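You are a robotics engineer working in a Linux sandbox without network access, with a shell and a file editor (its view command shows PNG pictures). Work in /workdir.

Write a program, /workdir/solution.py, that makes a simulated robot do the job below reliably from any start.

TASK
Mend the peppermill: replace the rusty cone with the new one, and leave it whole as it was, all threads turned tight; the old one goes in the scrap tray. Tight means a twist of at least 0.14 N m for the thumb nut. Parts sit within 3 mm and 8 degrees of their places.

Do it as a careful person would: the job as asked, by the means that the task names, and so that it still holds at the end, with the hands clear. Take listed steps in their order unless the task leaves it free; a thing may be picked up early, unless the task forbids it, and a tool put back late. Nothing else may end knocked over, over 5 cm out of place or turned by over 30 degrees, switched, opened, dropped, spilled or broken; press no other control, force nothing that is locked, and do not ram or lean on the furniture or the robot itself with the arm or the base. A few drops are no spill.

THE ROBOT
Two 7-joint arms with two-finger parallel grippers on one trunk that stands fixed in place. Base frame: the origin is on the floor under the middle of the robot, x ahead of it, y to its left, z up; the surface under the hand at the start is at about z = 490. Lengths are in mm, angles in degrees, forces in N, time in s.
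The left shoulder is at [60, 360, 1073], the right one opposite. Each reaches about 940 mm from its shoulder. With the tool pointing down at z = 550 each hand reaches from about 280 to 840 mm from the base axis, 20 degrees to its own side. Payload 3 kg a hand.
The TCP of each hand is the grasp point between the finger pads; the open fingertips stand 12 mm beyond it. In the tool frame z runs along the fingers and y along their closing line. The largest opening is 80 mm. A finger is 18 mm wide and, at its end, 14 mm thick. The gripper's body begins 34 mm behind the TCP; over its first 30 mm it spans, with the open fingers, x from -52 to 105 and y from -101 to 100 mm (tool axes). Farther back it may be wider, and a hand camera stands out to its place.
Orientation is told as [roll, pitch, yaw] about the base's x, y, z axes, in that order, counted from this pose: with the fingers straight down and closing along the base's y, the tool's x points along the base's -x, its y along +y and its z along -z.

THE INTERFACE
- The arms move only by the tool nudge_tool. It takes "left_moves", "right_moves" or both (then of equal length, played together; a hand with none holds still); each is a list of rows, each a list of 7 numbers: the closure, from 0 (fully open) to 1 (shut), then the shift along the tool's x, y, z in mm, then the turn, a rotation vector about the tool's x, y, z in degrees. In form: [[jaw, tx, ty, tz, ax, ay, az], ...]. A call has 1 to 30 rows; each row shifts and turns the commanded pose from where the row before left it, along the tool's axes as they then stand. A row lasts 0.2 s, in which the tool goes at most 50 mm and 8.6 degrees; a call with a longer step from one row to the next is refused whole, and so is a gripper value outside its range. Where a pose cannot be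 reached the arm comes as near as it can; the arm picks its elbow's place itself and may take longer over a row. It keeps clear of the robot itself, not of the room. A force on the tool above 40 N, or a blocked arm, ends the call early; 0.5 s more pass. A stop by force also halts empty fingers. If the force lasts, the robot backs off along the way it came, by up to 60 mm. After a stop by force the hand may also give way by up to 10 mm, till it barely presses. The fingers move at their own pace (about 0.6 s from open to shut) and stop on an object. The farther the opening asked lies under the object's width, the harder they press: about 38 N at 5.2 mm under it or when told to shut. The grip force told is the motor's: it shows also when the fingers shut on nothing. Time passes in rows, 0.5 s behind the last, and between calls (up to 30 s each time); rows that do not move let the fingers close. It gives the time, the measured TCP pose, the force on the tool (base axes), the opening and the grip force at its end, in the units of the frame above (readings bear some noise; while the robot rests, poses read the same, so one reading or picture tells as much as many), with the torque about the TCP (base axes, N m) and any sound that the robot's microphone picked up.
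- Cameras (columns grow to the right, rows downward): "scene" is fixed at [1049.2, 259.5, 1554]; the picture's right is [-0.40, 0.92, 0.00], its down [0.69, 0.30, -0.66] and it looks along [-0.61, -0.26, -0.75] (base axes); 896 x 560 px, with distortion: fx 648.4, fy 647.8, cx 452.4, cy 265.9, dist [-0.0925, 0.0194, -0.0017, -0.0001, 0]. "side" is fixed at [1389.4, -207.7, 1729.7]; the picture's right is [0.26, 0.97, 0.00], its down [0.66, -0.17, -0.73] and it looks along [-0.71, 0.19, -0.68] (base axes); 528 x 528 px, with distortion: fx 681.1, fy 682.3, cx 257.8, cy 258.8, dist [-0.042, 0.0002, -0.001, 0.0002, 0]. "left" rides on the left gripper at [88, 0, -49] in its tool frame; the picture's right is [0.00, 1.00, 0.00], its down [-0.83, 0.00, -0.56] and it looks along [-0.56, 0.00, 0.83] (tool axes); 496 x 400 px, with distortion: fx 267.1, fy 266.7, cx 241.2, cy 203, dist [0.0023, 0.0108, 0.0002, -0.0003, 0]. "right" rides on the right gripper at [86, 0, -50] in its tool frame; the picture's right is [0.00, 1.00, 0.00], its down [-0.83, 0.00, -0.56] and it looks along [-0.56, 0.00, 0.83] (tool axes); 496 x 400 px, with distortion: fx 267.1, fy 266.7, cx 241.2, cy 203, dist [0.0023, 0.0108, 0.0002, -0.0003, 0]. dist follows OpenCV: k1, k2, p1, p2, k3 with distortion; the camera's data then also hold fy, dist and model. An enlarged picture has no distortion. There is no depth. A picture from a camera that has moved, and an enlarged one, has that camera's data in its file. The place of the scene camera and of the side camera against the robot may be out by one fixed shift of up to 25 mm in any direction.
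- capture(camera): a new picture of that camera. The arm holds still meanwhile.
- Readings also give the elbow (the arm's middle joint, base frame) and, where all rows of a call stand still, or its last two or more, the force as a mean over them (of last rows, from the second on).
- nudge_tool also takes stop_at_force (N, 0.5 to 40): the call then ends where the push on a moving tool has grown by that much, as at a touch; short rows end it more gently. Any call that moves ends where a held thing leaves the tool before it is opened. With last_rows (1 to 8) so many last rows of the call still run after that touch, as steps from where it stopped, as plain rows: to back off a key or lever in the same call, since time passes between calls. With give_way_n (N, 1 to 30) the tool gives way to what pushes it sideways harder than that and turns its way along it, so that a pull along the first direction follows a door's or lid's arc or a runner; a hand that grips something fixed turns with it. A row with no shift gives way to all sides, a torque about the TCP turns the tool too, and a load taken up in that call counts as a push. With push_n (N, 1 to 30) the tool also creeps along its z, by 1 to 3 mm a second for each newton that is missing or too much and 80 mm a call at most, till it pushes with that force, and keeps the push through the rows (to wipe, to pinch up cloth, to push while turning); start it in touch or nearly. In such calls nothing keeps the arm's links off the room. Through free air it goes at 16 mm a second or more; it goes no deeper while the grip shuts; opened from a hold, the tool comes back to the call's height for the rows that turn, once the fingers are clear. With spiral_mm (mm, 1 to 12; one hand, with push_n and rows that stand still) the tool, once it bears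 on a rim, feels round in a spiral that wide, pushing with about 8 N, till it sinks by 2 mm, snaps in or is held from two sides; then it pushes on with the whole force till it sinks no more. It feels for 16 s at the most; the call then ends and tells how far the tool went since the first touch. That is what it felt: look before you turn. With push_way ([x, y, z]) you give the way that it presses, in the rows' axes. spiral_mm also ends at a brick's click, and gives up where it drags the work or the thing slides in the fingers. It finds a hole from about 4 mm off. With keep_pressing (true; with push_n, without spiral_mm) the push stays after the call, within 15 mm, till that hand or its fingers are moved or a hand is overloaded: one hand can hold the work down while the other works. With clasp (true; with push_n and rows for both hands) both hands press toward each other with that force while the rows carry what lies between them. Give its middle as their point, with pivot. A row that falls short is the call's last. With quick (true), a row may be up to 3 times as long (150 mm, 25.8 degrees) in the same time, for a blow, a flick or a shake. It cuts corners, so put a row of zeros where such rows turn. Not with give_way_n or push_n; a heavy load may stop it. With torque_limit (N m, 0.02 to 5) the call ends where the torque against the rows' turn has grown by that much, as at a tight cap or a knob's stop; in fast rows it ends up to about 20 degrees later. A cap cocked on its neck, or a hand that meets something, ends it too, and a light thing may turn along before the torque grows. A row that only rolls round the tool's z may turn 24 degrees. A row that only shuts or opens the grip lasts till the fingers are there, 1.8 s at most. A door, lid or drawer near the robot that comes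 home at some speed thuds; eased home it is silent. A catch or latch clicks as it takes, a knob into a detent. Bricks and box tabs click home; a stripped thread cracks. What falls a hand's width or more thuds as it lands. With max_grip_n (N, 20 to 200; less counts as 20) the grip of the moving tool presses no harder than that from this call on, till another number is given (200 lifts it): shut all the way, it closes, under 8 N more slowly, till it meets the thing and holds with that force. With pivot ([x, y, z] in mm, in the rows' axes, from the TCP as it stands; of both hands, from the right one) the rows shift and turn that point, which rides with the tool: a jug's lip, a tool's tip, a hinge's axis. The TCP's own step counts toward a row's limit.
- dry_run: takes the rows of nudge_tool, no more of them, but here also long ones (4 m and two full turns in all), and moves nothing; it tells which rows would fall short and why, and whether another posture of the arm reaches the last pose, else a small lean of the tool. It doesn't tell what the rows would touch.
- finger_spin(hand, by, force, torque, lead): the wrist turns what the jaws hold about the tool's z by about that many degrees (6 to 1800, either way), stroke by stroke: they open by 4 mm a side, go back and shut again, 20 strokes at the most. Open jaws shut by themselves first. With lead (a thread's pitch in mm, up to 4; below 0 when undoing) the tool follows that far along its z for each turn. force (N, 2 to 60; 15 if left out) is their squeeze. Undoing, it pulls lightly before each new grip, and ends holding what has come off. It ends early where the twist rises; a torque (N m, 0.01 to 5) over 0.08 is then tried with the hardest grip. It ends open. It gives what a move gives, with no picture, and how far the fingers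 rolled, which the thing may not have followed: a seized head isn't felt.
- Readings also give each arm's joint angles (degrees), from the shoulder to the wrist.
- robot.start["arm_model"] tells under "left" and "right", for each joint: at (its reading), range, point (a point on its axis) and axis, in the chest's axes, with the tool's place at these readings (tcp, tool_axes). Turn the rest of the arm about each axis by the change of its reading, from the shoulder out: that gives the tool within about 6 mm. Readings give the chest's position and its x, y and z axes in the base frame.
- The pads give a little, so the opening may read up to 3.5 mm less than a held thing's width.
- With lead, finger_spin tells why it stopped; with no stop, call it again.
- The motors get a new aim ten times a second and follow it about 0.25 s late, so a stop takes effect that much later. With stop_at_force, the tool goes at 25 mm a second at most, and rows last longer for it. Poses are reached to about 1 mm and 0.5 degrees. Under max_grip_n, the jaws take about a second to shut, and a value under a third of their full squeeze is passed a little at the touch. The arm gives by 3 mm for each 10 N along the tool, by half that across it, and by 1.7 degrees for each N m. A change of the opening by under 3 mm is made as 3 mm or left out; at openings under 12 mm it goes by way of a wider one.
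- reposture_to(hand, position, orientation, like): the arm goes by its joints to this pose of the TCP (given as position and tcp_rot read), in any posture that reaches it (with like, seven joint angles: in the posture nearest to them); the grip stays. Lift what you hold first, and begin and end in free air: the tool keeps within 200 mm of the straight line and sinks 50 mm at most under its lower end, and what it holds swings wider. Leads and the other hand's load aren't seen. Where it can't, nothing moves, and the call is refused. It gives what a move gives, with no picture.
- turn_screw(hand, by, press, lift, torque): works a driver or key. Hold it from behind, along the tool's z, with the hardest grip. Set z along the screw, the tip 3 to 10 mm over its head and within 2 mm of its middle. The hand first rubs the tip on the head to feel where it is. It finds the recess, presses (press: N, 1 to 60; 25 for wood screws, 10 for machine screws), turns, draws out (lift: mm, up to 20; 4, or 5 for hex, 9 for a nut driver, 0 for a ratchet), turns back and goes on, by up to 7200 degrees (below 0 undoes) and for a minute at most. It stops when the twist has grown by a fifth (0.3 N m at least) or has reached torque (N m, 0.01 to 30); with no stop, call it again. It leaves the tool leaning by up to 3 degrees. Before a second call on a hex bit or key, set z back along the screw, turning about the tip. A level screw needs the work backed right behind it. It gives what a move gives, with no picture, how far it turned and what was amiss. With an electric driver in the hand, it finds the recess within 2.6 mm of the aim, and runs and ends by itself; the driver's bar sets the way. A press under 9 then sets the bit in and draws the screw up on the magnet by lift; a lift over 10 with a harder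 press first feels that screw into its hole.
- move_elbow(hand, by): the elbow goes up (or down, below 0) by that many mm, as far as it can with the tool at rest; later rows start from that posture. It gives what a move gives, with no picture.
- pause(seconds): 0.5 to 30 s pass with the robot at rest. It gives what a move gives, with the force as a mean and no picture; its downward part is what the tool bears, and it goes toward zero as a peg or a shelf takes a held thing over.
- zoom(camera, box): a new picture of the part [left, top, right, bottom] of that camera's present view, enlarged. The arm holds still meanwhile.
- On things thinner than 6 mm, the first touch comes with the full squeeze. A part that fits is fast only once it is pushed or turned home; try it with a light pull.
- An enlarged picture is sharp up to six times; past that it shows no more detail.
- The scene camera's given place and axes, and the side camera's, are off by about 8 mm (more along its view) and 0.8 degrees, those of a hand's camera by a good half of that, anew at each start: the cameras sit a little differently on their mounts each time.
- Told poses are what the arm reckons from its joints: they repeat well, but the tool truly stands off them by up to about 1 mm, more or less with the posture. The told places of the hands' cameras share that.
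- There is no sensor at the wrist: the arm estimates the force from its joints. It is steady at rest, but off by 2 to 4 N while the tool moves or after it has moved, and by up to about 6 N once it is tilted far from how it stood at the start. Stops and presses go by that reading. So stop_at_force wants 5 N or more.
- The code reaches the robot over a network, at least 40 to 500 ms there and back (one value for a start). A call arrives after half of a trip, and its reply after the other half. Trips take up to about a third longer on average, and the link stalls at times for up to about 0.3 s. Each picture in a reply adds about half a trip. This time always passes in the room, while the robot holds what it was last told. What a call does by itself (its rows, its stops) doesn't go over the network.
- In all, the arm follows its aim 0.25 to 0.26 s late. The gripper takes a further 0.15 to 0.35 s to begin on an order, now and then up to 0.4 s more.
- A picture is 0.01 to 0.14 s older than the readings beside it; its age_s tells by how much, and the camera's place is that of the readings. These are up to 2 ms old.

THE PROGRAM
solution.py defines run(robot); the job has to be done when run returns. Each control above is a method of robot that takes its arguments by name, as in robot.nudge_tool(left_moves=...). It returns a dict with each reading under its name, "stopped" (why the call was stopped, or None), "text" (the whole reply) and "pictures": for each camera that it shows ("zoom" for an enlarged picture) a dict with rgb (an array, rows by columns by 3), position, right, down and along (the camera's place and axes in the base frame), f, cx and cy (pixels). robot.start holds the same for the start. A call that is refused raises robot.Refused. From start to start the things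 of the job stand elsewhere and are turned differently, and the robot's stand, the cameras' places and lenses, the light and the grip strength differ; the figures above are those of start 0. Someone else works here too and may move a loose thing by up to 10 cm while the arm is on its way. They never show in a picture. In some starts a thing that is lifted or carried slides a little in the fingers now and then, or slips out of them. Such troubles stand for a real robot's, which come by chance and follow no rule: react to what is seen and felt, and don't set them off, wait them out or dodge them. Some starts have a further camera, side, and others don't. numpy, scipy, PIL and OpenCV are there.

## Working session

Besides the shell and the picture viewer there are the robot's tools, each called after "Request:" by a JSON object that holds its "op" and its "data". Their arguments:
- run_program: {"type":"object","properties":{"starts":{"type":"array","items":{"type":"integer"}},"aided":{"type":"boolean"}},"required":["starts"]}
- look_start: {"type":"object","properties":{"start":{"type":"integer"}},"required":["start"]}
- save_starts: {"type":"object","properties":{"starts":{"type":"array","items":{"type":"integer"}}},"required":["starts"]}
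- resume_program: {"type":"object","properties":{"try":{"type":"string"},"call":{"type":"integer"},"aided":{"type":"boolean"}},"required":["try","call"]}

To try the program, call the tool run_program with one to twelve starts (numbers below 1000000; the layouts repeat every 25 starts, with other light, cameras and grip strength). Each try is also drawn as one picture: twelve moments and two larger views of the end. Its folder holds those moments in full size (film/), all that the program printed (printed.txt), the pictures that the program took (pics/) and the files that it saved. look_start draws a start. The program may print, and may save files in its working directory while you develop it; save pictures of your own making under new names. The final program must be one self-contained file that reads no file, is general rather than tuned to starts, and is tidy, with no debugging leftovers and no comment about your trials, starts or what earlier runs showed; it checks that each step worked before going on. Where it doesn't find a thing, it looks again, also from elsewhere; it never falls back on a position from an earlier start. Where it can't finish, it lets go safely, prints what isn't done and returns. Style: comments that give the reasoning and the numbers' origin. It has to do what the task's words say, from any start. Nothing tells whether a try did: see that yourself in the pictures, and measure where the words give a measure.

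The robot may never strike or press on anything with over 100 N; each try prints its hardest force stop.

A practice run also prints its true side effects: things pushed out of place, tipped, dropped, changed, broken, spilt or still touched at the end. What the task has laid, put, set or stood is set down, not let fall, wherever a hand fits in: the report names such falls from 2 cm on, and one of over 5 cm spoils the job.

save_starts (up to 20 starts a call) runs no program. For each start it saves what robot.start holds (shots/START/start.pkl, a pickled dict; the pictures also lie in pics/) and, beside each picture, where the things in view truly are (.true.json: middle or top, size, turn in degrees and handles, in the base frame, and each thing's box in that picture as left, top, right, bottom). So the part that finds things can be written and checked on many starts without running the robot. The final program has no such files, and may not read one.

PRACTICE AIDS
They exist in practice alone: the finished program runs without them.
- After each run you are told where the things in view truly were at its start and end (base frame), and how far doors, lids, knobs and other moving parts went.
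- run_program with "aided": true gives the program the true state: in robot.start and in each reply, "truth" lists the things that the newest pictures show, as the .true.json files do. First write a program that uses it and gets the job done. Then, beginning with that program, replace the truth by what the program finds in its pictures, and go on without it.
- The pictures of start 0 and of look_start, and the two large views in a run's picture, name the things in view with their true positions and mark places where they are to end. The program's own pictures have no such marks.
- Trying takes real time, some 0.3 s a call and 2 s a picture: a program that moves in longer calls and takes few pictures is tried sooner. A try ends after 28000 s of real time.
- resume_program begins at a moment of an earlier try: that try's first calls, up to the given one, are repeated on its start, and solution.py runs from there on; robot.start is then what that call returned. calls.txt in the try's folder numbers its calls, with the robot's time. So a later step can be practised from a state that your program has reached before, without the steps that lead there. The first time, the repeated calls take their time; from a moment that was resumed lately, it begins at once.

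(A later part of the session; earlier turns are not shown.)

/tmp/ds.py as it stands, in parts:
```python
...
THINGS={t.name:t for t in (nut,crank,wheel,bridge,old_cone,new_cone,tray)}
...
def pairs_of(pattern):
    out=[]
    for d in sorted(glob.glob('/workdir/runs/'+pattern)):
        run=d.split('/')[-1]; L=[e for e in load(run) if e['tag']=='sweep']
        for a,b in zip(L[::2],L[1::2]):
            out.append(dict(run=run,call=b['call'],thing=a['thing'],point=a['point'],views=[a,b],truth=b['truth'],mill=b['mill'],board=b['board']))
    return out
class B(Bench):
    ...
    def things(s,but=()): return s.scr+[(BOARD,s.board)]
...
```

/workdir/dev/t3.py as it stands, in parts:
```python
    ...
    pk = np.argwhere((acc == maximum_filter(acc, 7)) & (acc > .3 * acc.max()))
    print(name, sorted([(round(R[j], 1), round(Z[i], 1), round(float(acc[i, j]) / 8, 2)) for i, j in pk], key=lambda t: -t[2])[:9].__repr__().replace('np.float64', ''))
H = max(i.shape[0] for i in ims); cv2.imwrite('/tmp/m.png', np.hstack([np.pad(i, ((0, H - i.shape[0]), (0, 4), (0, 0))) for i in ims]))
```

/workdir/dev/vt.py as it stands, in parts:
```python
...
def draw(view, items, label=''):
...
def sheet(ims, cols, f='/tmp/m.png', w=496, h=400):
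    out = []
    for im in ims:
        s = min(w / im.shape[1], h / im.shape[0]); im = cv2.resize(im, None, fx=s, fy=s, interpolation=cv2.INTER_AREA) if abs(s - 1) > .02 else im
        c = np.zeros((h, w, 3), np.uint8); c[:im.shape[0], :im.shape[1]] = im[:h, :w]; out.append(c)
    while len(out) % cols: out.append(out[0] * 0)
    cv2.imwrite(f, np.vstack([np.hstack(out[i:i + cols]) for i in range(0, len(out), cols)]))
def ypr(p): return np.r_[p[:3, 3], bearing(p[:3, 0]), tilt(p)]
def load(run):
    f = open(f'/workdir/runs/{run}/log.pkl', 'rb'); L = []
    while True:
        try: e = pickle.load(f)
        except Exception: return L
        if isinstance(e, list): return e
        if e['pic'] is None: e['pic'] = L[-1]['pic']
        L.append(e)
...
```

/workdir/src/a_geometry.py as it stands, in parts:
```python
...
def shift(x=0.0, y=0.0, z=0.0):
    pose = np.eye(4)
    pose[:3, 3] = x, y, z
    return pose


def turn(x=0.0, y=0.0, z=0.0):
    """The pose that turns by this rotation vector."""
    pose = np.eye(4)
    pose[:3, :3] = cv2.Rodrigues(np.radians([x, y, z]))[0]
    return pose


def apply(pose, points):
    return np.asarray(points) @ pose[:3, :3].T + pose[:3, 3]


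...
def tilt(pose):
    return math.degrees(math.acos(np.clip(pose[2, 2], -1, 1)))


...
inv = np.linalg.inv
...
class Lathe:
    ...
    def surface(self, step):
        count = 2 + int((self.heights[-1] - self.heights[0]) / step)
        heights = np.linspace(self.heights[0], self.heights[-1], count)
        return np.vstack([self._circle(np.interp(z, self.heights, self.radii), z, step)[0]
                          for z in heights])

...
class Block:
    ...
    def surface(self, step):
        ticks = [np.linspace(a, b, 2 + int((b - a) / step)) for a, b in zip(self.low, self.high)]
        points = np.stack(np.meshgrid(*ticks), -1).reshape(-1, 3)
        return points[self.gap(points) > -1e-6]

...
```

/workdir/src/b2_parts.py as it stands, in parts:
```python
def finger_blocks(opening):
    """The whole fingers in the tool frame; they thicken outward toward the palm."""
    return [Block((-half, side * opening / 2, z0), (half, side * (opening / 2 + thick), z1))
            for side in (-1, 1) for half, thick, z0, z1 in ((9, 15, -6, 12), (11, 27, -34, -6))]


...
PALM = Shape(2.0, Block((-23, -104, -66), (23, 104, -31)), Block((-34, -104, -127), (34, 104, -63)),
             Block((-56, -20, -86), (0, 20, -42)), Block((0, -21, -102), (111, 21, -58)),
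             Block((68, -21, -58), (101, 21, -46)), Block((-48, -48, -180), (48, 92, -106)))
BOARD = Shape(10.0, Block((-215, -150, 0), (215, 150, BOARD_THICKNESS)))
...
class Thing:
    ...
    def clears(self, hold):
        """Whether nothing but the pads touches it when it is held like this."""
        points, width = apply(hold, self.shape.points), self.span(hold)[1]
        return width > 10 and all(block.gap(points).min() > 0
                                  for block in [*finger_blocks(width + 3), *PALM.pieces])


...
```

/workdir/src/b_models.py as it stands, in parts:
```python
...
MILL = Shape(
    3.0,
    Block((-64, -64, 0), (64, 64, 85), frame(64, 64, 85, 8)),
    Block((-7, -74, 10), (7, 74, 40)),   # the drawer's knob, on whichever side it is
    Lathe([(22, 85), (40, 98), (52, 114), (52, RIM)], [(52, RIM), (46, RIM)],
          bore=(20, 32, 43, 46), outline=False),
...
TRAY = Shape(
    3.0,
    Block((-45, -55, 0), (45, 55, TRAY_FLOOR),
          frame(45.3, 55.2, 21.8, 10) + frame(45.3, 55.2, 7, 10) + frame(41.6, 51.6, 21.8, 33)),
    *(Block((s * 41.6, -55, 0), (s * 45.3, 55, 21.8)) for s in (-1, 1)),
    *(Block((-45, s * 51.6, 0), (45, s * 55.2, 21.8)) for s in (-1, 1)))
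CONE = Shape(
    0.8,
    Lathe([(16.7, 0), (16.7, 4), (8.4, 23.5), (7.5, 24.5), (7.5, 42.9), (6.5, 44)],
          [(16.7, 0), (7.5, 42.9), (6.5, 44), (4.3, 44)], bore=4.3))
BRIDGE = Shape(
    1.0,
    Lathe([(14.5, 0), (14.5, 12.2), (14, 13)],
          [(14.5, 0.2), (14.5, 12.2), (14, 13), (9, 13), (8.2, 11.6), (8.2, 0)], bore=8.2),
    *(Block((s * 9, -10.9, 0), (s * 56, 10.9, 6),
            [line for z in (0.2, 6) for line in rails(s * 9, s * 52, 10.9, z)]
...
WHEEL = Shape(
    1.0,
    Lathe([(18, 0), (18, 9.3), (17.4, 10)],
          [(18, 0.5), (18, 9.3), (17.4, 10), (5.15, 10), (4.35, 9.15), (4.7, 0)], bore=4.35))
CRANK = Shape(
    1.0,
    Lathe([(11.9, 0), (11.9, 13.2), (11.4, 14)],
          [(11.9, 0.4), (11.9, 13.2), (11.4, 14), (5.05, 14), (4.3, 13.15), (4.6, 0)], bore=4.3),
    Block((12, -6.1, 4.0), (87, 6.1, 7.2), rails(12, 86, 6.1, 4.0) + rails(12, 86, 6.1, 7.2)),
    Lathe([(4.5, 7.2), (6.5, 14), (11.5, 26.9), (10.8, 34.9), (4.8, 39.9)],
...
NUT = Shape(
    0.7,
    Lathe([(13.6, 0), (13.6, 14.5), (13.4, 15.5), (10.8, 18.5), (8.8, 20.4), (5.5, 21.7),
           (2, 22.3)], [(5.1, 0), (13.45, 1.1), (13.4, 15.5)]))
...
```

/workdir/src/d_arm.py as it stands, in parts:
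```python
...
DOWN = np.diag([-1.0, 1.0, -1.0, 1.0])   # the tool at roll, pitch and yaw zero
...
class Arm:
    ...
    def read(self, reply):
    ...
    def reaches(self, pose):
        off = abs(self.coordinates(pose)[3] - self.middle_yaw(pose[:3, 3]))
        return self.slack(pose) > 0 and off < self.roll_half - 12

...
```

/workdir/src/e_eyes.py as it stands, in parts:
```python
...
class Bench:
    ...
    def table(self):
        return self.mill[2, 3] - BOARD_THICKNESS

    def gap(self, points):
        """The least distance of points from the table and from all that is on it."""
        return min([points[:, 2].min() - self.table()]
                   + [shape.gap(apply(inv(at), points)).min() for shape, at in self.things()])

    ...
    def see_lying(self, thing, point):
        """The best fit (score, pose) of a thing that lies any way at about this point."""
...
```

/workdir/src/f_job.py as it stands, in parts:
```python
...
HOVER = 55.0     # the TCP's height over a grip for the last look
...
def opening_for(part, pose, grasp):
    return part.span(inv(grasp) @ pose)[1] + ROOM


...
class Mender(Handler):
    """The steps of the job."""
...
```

```bash
cd /workdir; cat > /tmp/gp.py <<'E'
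exec(open('/tmp/ds.py').read()); exec(open('/workdir/src/f_job.py').read())
START=pickle.load(open('/workdir/shots/0/start.pkl','rb'))
class FR: start=START
def state(run,idx=-1):
    e=[e for e in pairs_of(run)][idx]; b=B(e); th=THINGS[e['thing']]
    import os; f='/tmp/st_%s_%d.pkl'%(run,idx)
    if not os.path.exists(f): pickle.dump(b.see_lying(th,e['point'])[1],open(f,'wb'))
    pose=pickle.load(open(f,'rb'))
    h=Mender(FR); h.mill,h.board=b.mill,b.board; scr=b.scr; h.things=lambda but=():scr+[(BOARD,b.board)]
    h.arm.aim=e['views'][1]['tool']; h.yaws={p:0 for p in (nut,crank,wheel,bridge)}
    return h,th,pose,b
NM={id(v):k for k,v in dict(MILL=MILL,TRAY=TRAY,CONE=CONE,BRIDGE=BRIDGE,WHEEL=WHEEL,CRANK=CRANK,NUT=NUT,BOARD=BOARD).items()}
def why(h,part,pose,g):
    if not part.clears(inv(g)@pose): return 'self',0
    if not h.arm.reaches(g): return 'reach',0
    o=opening_for(part,pose,g); worst=(99,'')
    for back in (0,25,HOVER):
        p=g@shift(z=-back)
        for nm,pts in (('palm',PALM.points),('fing',np.vstack([b.surface(6.0) for b in finger_blocks(o)]))):
            P=apply(p,pts); worst=min(worst,(P[:,2].min()-h.table(),nm+'-table'),*[(s.gap(apply(inv(at),P)).min(),nm+'-'+NM[id(s)]) for s,at in h.things()])
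    return worst[1],round(worst[0],1)
E
cat > /tmp/t19.py <<'E'
exec(open('/tmp/gp.py').read())
ims=[]
for run in ('024_start5','024_start8','024_start16','024_start14'):
    h,part,pose,b=state(run); print(run,part.name,ypr(pose),ypr(h.mill),ypr(h.board))
    for v in b.V: ims.append(draw(v,[(part.shape,pose)],run))
    for point,skews in part.handles:
        res=[]
        for skew,lean in itertools.product(skews,range(-180,180,8)):
            g=pose@shift(*point)@turn(z=skew)@turn(y=lean)@DOWN
            if tilt(g@DOWN)<50:
                for rise in (0,3,6,9): res.append((*why(h,part,pose,shift(z=rise)@g),skew,lean,rise))
        from collections import Counter
        print('  ',point,dict(Counter(r[0] for r in res)),sorted([r for r in res if r[0] not in('self','reach')],key=lambda r:-r[1])[:2])
sheet(ims,4)
E
python3 /tmp/t19.py | sed 's/np.float64//g'
```

```text
024_start5 bridge [756.07 287.76 784.74  19.62   0.  ] [808.71 148.35 784.56  69.82   0.  ] [754.93 127.56 770.74  87.8    0.  ]
   (0, 0, 6) {'palm-MILL': 80, 'reach': 16} [('palm-MILL', (-29.2), 0, -44, 0), ('palm-MILL', (-29.2), 0, -44, 3)]
   (27, 0, 6) {'self': 8, 'palm-MILL': 64, 'reach': 24} [('palm-MILL', (-21.0), 0, 20, 0), ('palm-MILL', (-21.0), 0, 20, 3)]
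   (-27, 0, 6) {'palm-table': 3, 'palm-MILL': 83, 'self': 8, 'reach': 2} [('palm-MILL', (-8.5), 0, -44, 9), ('palm-MILL', (-8.5), 180, 44, 0)]
   (44, 0, 6) {'self': 12, 'palm-MILL': 52, 'reach': 32} [('palm-MILL', (-13.3), 0, 12, 0), ('palm-MILL', (-13.3), 0, 12, 3)]
   (-44, 0, 6) {'palm-table': 4, 'palm-BOARD': 3, 'fing-BOARD': 13, 'palm-MILL': 63, 'self': 12, 'reach': 1} [('fing-BOARD', (0.1), 180, 44, 9), ('fing-BOARD', (0.0), 180, 36, 9)]
024_start8 bridge [586.13 173.19 784.17  29.34 169.89] [769.24  11.32 784.59  61.71   0.  ] [792.57   7.66 770.38  92.25   0.  ]
   (0, 0, 6) {'fing-table': 57, 'self': 27, 'palm-table': 11, 'palm-BOARD': 1} [('fing-table', (-3.7), 0, 172, 6), ('fing-table', (-3.7), 180, -172, 6)]
   (27, 0, 6) {'fing-table': 57, 'self': 29, 'palm-table': 9, 'palm-BOARD': 1} [('fing-table', (-0.5), 0, 172, 6), ('fing-table', (-0.5), 180, -172, 6)]
   (-27, 0, 6) {'fing-table': 52, 'self': 35, 'palm-table': 9} [('fing-table', (-5.9), 0, 172, 6), ('fing-table', (-5.9), 180, -172, 6)]
   (44, 0, 6) {'fing-BOARD': 49, 'self': 34, 'fing-table': 8, 'palm-table': 5} [('fing-BOARD', (-3.7), 0, -172, 6), ('fing-BOARD', (-3.7), 0, -164, 6)]
   (-44, 0, 6) {'fing-table': 50, 'self': 40, 'palm-table': 6} [('fing-table', (-7.6), 0, 172, 6), ('fing-table', (-7.6), 180, -172, 6)]
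024_start16 setting wheel [541.95  74.52 780.6  -98.38  31.94] [654.64 100.11 783.77 110.93   0.  ] [695.72  80.66 770.36  90.     0.  ]
   (0, 0, 5) {'palm-table': 66, 'self': 546, 'fing-table': 71, 'palm-MILL': 296, 'fing-BOARD': 67, 'reach': 34} [('fing-BOARD', (-0.0), 105, -4, 9), ('fing-BOARD', (-0.0), 285, 4, 9)]
024_start14 bridge [673.76 -28.34 909.62 103.65  36.8 ] [690.15 -26.15 784.84 103.5    0.  ] [729.9  -25.59 770.9   94.76   0.  ]
   (0, 0, 6) {'reach': 10, 'self': 60, 'fing-MILL': 10} [('fing-MILL', (-4.3), 180, -28, 0), ('fing-MILL', (-4.3), 180, -20, 0)]
   (27, 0, 6) {'self': 61, 'reach': 9, 'fing-MILL': 10} [('fing-MILL', (-3.6), 180, -36, 0), ('fing-MILL', (-3.9), 180, -28, 0)]
   (-27, 0, 6) {'reach': 10, 'self': 61, 'fing-MILL': 9} [('fing-MILL', (-3.4), 180, 20, 0), ('fing-MILL', (-3.6), 180, 12, 0)]
   (44, 0, 6) {'self': 62, 'reach': 8, 'fing-MILL': 10} [('fing-MILL', (-2.0), 180, 36, 0), ('fing-MILL', (-2.5), 180, 12, 0)]
   (-44, 0, 6) {'reach': 10, 'self': 62, 'fing-MILL': 8} [('fing-MILL', (-3.7), 180, -4, 0), ('fing-MILL', (-3.7), 180, 4, 0)]
```

View /tmp/m.png

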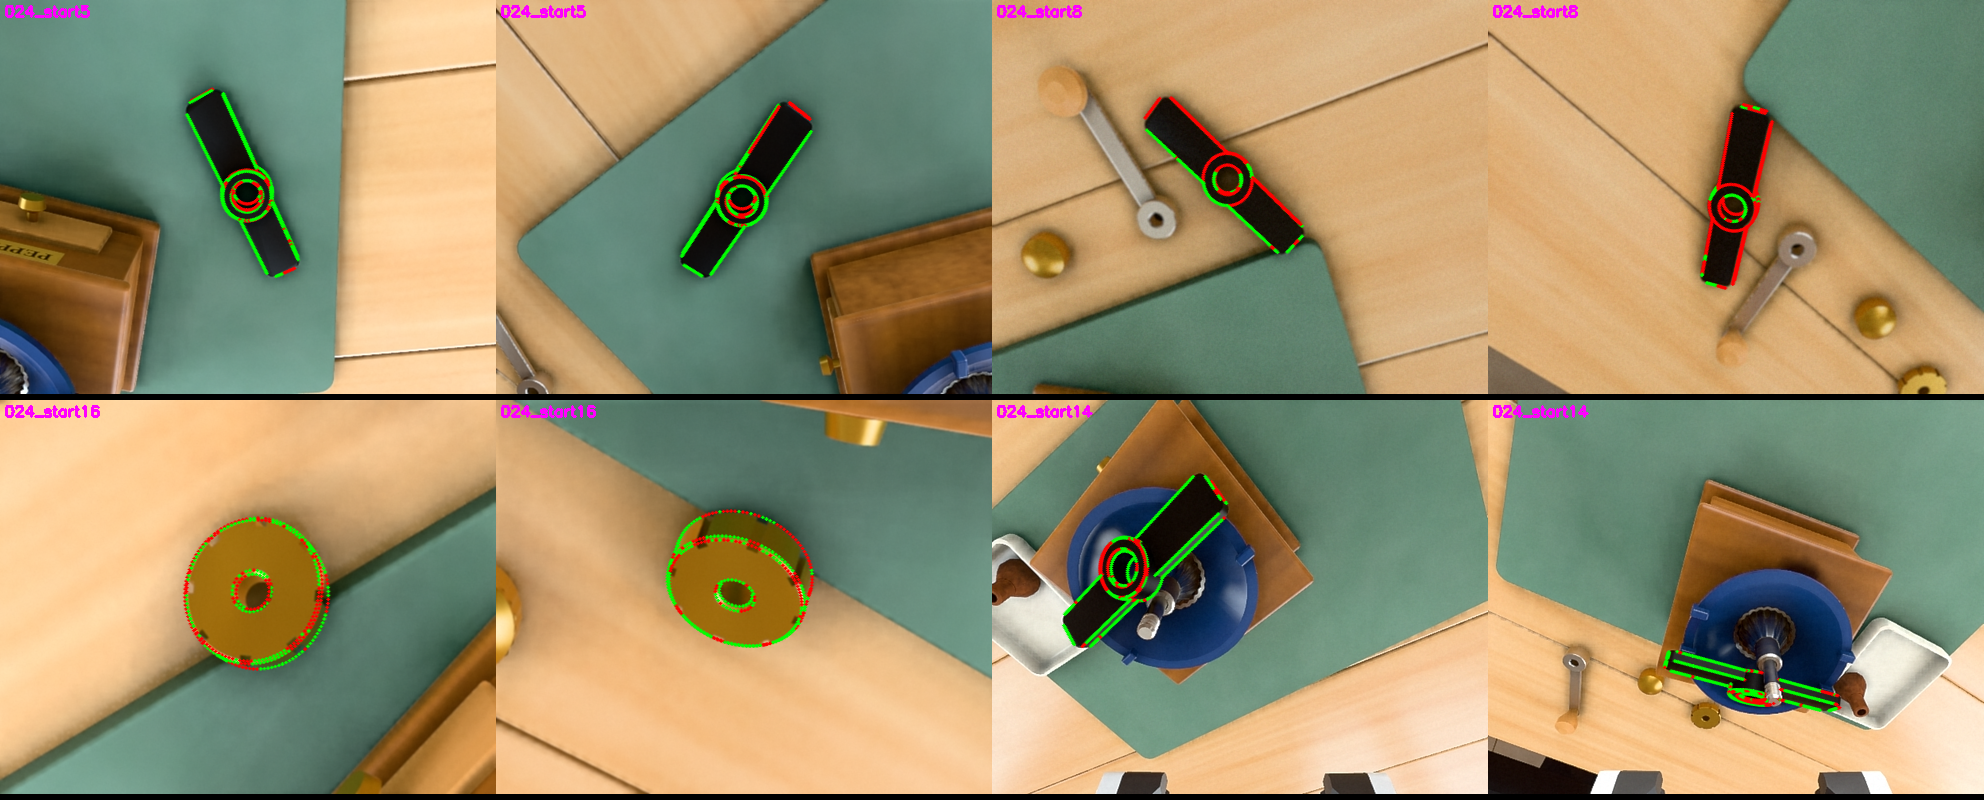

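```bash
cd /workdir && cat /tmp/ed.py && wc -l src/*.py && cat src/a_geometry.py src/b_models.py src/b2_parts.py
```

```text
exec(open('/workdir/dev/sub.py').read())
sub('''    Lathe([(16.7, 0), (16.7, 4), (8.4, 23.5), (7.5, 24.5), (7.5, 42.9), (6.5, 44)],
          [(16.7, 0), (7.5, 42.9), (6.5, 44), (4.3, 44)], bore=4.3))''','''    Lathe([(16.7, 0), (16.7, 4), (8.2, 24.1), (7.5, 24.5), (7.5, 42.9), (6.5, 44)],
          [(16.7, 0), (8.2, 24.1), (7.5, 42.9), (6.5, 44), (4.3, 44)], bore=4.3))''')
  187 src/a_geometry.py
   73 src/b2_parts.py
   74 src/b_models.py
  293 src/c_vision.py
  120 src/d_arm.py
  435 src/e_eyes.py
  618 src/f_job.py
 1800 total
"""Mend the peppermill with the left arm and its hand camera.

The mill is a stack on a fixed spindle: cone, bridge, setting wheel, crank, thumb nut. Only the
nut has a thread. The program unscrews it, lays the upper four parts out on the table, stands the
rusty cone in the scrap tray, and builds the stack up again over the new cone.

The metal parts mirror their surroundings, so their colour says little. They are found by their
edges instead: a model of each thing is fitted to the edges in enlarged pictures. Lengths are in
mm and angles in degrees; a pose is a 4 x 4 matrix from a thing's own frame to the base frame.
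"""
import contextlib
import itertools
import math
from dataclasses import dataclass, field

import cv2
import numpy as np
from numpy.lib.stride_tricks import sliding_window_view
from scipy.ndimage import map_coordinates
from scipy.spatial.transform import Rotation


class Failure(Exception):
    """A step cannot be finished."""


class Setback(Exception):
    """A step went wrong in a way that a new look and a new attempt may mend."""


# ---------------------------------------------------------------------------------------- poses

def shift(x=0.0, y=0.0, z=0.0):
    pose = np.eye(4)
    pose[:3, 3] = x, y, z
    return pose


def turn(x=0.0, y=0.0, z=0.0):
    """The pose that turns by this rotation vector."""
    pose = np.eye(4)
    pose[:3, :3] = cv2.Rodrigues(np.radians([x, y, z]))[0]
    return pose


def apply(pose, points):
    return np.asarray(points) @ pose[:3, :3].T + pose[:3, 3]


def varied(pose, change):
    """The pose shifted by change[:3] along its own axes and turned by change[3:] about them."""
    return pose @ shift(*change[:3]) @ turn(*change[3:6])


def wrap(angle, period=360.0):
    return (angle + period / 2) % period - period / 2


def bearing(vector):
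    return math.degrees(math.atan2(vector[1], vector[0]))


def tilt(pose):
    return math.degrees(math.acos(np.clip(pose[2, 2], -1, 1)))


def apart(a, b):
    """The level distance between two poses."""
    return float(np.linalg.norm(a[:2, 3] - b[:2, 3]))


inv = np.linalg.inv


# --------------------------------------------------------------------------------------- shapes

def segment(a, b, step):
    """Points and directions along a straight edge."""
    count = max(1, round(np.linalg.norm(b - a) / step))
    return a + (np.arange(count)[:, None] + 0.5) / count * (b - a), np.tile(b - a, (count, 1))


class Lathe:
    """A turned body. Its profile lists (radius, height) upward; rings are its sharp edges."""

    def __init__(self, profile, rings, bore=-99.0, at=(0.0, 0.0), outline=True):
        self.radii, self.heights = np.array(profile, float).T
        self.bores = np.broadcast_to(bore, len(profile))
        self.rings, self.outline = rings, outline
        self.at = np.array([*at, 0.0])

    def gap(self, points):
        """Roughly the distance of points from the body; below zero inside it."""
        x, y, z = np.moveaxis(points - self.at, -1, 0)
        r = np.hypot(x, y)
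        return np.maximum.reduce([r - np.interp(z, self.heights, self.radii),
                                  np.interp(z, self.heights, self.bores) - r,
                                  self.heights[0] - z, z - self.heights[-1]])

    def _arc(self, radius, height, a):
        return (self.at + np.c_[radius * np.cos(a), radius * np.sin(a), 0 * a + height],
                np.c_[-np.sin(a), np.cos(a), 0 * a])

    def _circle(self, radius, height, step):
        count = max(8, int(2 * np.pi * radius / step))
        return self._arc(radius, height, np.linspace(0, 2 * np.pi, count, endpoint=False))

    def surface(self, step):
        count = 2 + int((self.heights[-1] - self.heights[0]) / step)
        heights = np.linspace(self.heights[0], self.heights[-1], count)
        return np.vstack([self._circle(np.interp(z, self.heights, self.radii), z, step)[0]
                          for z in heights])

    def edges(self, eye, step):
        """Points and directions of the rings, and of the outline as seen from the eye."""
        found = [self._circle(radius, height, step) for radius, height in self.rings]
        if not self.outline:
            return found
        x, y, z = eye - self.at
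        toward, slopes = math.atan2(y, x), np.diff(self.radii) / np.diff(self.heights)
        # The line of sight grazes each face of the profile this far round from the eye's side.
        grazes = np.arccos(np.clip((self.radii[1:] + slopes * (z - self.heights[1:]))
                                   / max(math.hypot(x, y), 1e-6), -1, 1))
        for k, side in itertools.product(range(len(slopes)), (-1, 1)):
            ends = np.c_[self.radii, self.heights][k:k + 2]
            if 0 < grazes[k] < np.pi:
                a = toward + side * grazes[k]
                found.append(segment(*(self.at + [r * np.cos(a), r * np.sin(a), h]
                                       for r, h in ends), step))
            # From one face to the next, the outline runs along the corner between them.
            radius, height = ends[0]
            if k and slopes[k] < slopes[k - 1] and (radius, height) not in self.rings:
                a = np.arange(*sorted(grazes[k - 1:k + 1]), step / radius)
                found.append(self._arc(radius, height, toward + side * a))
        return found


class Block:
    """A box between two corners; lines lists its sharp edges as pairs of end points."""

    def __init__(self, low, high, lines=()):
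        self.low, self.high = np.minimum(low, high), np.maximum(low, high)
        self.lines = np.array(lines, float)

    def gap(self, points):
        return np.maximum(self.low - points, points - self.high).max(axis=-1)

    def surface(self, step):
        ticks = [np.linspace(a, b, 2 + int((b - a) / step)) for a, b in zip(self.low, self.high)]
        points = np.stack(np.meshgrid(*ticks), -1).reshape(-1, 3)
        return points[self.gap(points) > -1e-6]

    def edges(self, eye, step):
        return [segment(a, b, step) for a, b in self.lines]


class Shape:
    """A thing as a set of pieces; step is the spacing of the points taken along its edges."""

    def __init__(self, step, *pieces):
        self.step, self.pieces = step, pieces
        self.round = len(pieces) == 1
        self.points = np.vstack([piece.surface(min(4 * step, 8.0)) for piece in pieces])
        self.middle = (self.points.min(axis=0) + self.points.max(axis=0)) / 2
        self.size = float(np.linalg.norm(self.points - self.middle, axis=1).max())

    def gap(self, points):
        return np.min([piece.gap(points) for piece in self.pieces], axis=0)

    def hides(self, points, eye):
        """Which points the shape hides from the eye, all in the shape's own frame."""
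        rays = eye - points
        length = np.linalg.norm(rays, axis=1, keepdims=True)
        rays = rays / length
        # Each ray is probed inside the shape's bounding ball, most finely near its start.
        nearest = ((self.middle - points) * rays).sum(axis=1, keepdims=True)
        first = np.clip(nearest - self.size, 0.4, length)
        last = np.clip(nearest + self.size, 0.4, length)
        t = first + (last - first) * np.linspace(0, 1, 24) ** 1.5
        return (self.gap(points[:, None] + t[..., None] * rays[:, None]) < -0.2).any(axis=1)

    def edges(self, eye, coarse=1.0):
        """Points and directions of the edges that can be seen from the eye."""
        found = [e for piece in self.pieces for e in piece.edges(eye, self.step * coarse)]
        points, directions = (np.vstack(column) for column in zip(*found))
        seen = ~self.hides(points, eye)
        return points[seen], directions[seen]


def rails(x0, x1, half, z):
    """The two long edges of a bar along x."""
    return [[(x0, y, z), (x1, y, z)] for y in (-half, half)]


def frame(half_x, half_y, z, corner):
    """The four sides of a rectangle, short of its rounded corners."""
    return (rails(corner - half_x, half_x - corner, half_y, z)
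            + [[(x, corner - half_y, z), (x, half_y - corner, z)] for x in (-half_x, half_x)])


# Sizes are measured on the things themselves, in enlarged pictures from several sides. Each
# frame has its origin on the axis at the thing's foot, z upward and x along the bar or arm.
RIM, SPINDLE_TIP, BOARD_THICKNESS, TRAY_FLOOR = 118.0, 164.0, 14.0, 4.0
HOPPER_RADIUS, KNOB = 52.0, 80.0
MILL = Shape(
    3.0,
    Block((-64, -64, 0), (64, 64, 85), frame(64, 64, 85, 8)),
    Block((-7, -74, 10), (7, 74, 40)),   # the drawer's knob, on whichever side it is
    Lathe([(22, 85), (40, 98), (52, 114), (52, RIM)], [(52, RIM), (46, RIM)],
          bore=(20, 32, 43, 46), outline=False),
    *(Block((x * 44, y * 12, RIM), (x * 54, y * 18, RIM + 6))   # the lugs beside the bridge
      for x in (-1, 1) for y in (-1, 1)),
    Lathe([(4, 85), (4, SPINDLE_TIP)], [], outline=False))
# The tray's edges are its rim's outer one and the line where its wall rounds off into the foot.
# The rim's inner edge is white on white and often faint, so only a third of it is counted.
TRAY = Shape(
    3.0,
    Block((-45, -55, 0), (45, 55, TRAY_FLOOR),
          frame(45.3, 55.2, 21.8, 10) + frame(45.3, 55.2, 7, 10) + frame(41.6, 51.6, 21.8, 33)),
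    *(Block((s * 41.6, -55, 0), (s * 45.3, 55, 21.8)) for s in (-1, 1)),
    *(Block((-45, s * 51.6, 0), (45, s * 55.2, 21.8)) for s in (-1, 1)))
CONE = Shape(
    0.8,
    Lathe([(16.7, 0), (16.7, 4), (8.4, 23.5), (7.5, 24.5), (7.5, 42.9), (6.5, 44)],
          [(16.7, 0), (7.5, 42.9), (6.5, 44), (4.3, 44)], bore=4.3))
BRIDGE = Shape(
    1.0,
    Lathe([(14.5, 0), (14.5, 12.2), (14, 13)],
          [(14.5, 0.2), (14.5, 12.2), (14, 13), (9, 13), (8.2, 11.6), (8.2, 0)], bore=8.2),
    *(Block((s * 9, -10.9, 0), (s * 56, 10.9, 6),
            [line for z in (0.2, 6) for line in rails(s * 9, s * 52, 10.9, z)]
            + [[(s * 56, -7, z), (s * 56, 7, z)] for z in (0.2, 6)]) for s in (-1, 1)))
WHEEL = Shape(
    1.0,
    Lathe([(18, 0), (18, 9.3), (17.4, 10)],
          [(18, 0.5), (18, 9.3), (17.4, 10), (5.15, 10), (4.35, 9.15), (4.7, 0)], bore=4.35))
CRANK = Shape(
    1.0,
    Lathe([(11.9, 0), (11.9, 13.2), (11.4, 14)],
          [(11.9, 0.4), (11.9, 13.2), (11.4, 14), (5.05, 14), (4.3, 13.15), (4.6, 0)], bore=4.3),
    Block((12, -6.1, 4.0), (87, 6.1, 7.2), rails(12, 86, 6.1, 4.0) + rails(12, 86, 6.1, 7.2)),
    Lathe([(4.5, 7.2), (6.5, 14), (11.5, 26.9), (10.8, 34.9), (4.8, 39.9)],
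          [(10.8, 34.9), (4.8, 39.9)], at=(KNOB, 0)))
NUT = Shape(
    0.7,
    Lathe([(13.6, 0), (13.6, 14.5), (13.4, 15.5), (10.8, 18.5), (8.8, 20.4), (5.5, 21.7),
           (2, 22.3)], [(5.1, 0), (13.45, 1.1), (13.4, 15.5)]))

PADS_OFF = 0.37   # the pads' middle plane lies this far along the tool's y


def fingers(opening):
    """The dark finger pads in the tool frame, with the edges that the hand camera sees."""
    pads = []
    for side in (-1, 1):
        inner, outer = (PADS_OFF + side * (opening / 2 + d) for d in (0.0, 9.3))
        first, last = inner + side * 2, outer - side * 2
        pads.append(Block((-9, inner, -5.85), (9, outer, 9), [
            [(9, first, 9), (9, last, 9)], [(9, first, -5.85), (9, last, -5.85)],
            [(-9, first, -5.85), (-9, last, -5.85)], [(9, outer, -5), (9, outer, 8)]]))
    return Shape(0.5, *pads)


def finger_blocks(opening):
    """The whole fingers in the tool frame; they thicken outward toward the palm."""
    return [Block((-half, side * opening / 2, z0), (half, side * (opening / 2 + thick), z1))
            for side in (-1, 1) for half, thick, z0, z1 in ((9, 15, -6, 12), (11, 27, -34, -6))]


# The rest of the hand as the fixed cameras show it, each part grown by 4 mm: the palm in two
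# steps, a block on its back, the camera in two steps, and the wrist.
PALM = Shape(2.0, Block((-23, -104, -66), (23, 104, -31)), Block((-34, -104, -127), (34, 104, -63)),
             Block((-56, -20, -86), (0, 20, -42)), Block((0, -21, -102), (111, 21, -58)),
             Block((68, -21, -58), (101, 21, -46)), Block((-48, -48, -180), (48, 92, -106)))
BOARD = Shape(10.0, Block((-215, -150, 0), (215, 150, BOARD_THICKNESS)))


def hand_points(opening):
    return np.vstack([PALM.points] + [block.surface(6.0) for block in finger_blocks(opening)])


def attitudes(yaws, pitches, rolls):
    return [turn(z=yaw) @ turn(y=pitch) @ turn(x=roll)
            for yaw, pitch, roll in itertools.product(yaws, pitches, rolls)]


ALL_ROUND, ACROSS = tuple(range(0, 360, 15)), (0, 180)


@dataclass(eq=False)
class Thing:
    name: str
    shape: Shape
    attitudes: list       # samples of the ways in which it may come to lie
    seat: float = 0.0     # the height of its foot in the mill
    period: int = 360     # the turn after which it looks the same on the spindle
    grip: float = 0.0     # the TCP's height over its foot
    skews: tuple = ALL_ROUND   # yaws of the tool against it at which the fingers fit
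    handles: tuple = ()   # (point, skews) of each shank or bar by which it can be carried
    rest: np.ndarray = field(default_factory=shift)   # how it stands on a level top

    def span(self, hold):
        """Middle and width of what is between the pads; they give by 0.8 mm in all."""
        x, y, z = apply(hold, self.shape.points).T
        y = y[(abs(x) < 9) & (abs(y) < 30) & (abs(z - 3) < 9)]
        return ((y.max() + y.min()) / 2, y.max() - y.min() - 0.8) if len(y) else (0.0, 0.0)

    def clears(self, hold):
        """Whether nothing but the pads touches it when it is held like this."""
        points, width = apply(hold, self.shape.points), self.span(hold)[1]
        return width > 10 and all(block.gap(points).min() > 0
                                  for block in [*finger_blocks(width + 3), *PALM.pieces])


# The fingertips stand 12 mm beyond the TCP and are kept 1.5 mm or more over the part's foot.
# Bridge and cones are held higher, so that the palm stays over the spindle's tip.
nut = Thing('thumb nut', NUT, attitudes(range(0, 360, 20), [0], range(5, 180, 15)),
            156.0, 15, 14.5, handles=[((0, 0, 8), ALL_ROUND)])
crank = Thing('crank', CRANK, attitudes(range(0, 360, 6), (-12, 0, 12), range(-80, 280, 20)),
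              142.0, 360, 13.5, (0, -20, 20),
              [((KNOB, 0, 31), ALL_ROUND), ((0, 0, 8), ALL_ROUND), ((35, 0, 6), ACROSS)],
              shift(z=0.8) @ turn(y=2.5))
# The wheel is the same on both faces.
wheel = Thing('setting wheel', WHEEL, attitudes(ALL_ROUND, [0], range(0, 91, 15)),
              132.0, 45, 13.5, handles=[((0, 0, 5), ALL_ROUND)])
bridge = Thing('bridge', BRIDGE, attitudes(range(0, 180, 6), range(-24, 25, 12), range(0, 360, 30)),
               RIM, 180, 14.5, ACROSS, [((x, 0, 6), ACROSS) for x in (0, 27, -27, 44, -44)])
old_cone, new_cone = (Thing(name, CONE, attitudes(range(0, 360, 12), [0], range(0, 136, 15)),
                            88.0, 15, 45.0, handles=[((0, 0, 39), ALL_ROUND)])
                      for name in ('rusty cone', 'new cone'))
tray = Thing('scrap tray', TRAY, attitudes(range(0, 180, 4), [0], [0]))
NUT_WIDTH = 26.2   # the opening that is read when the pads hold the nut
PITCH = 1.25       # of the spindle's M8 thread
THREAD = 7.5       # how far the nut rises from its seat till it is free
```

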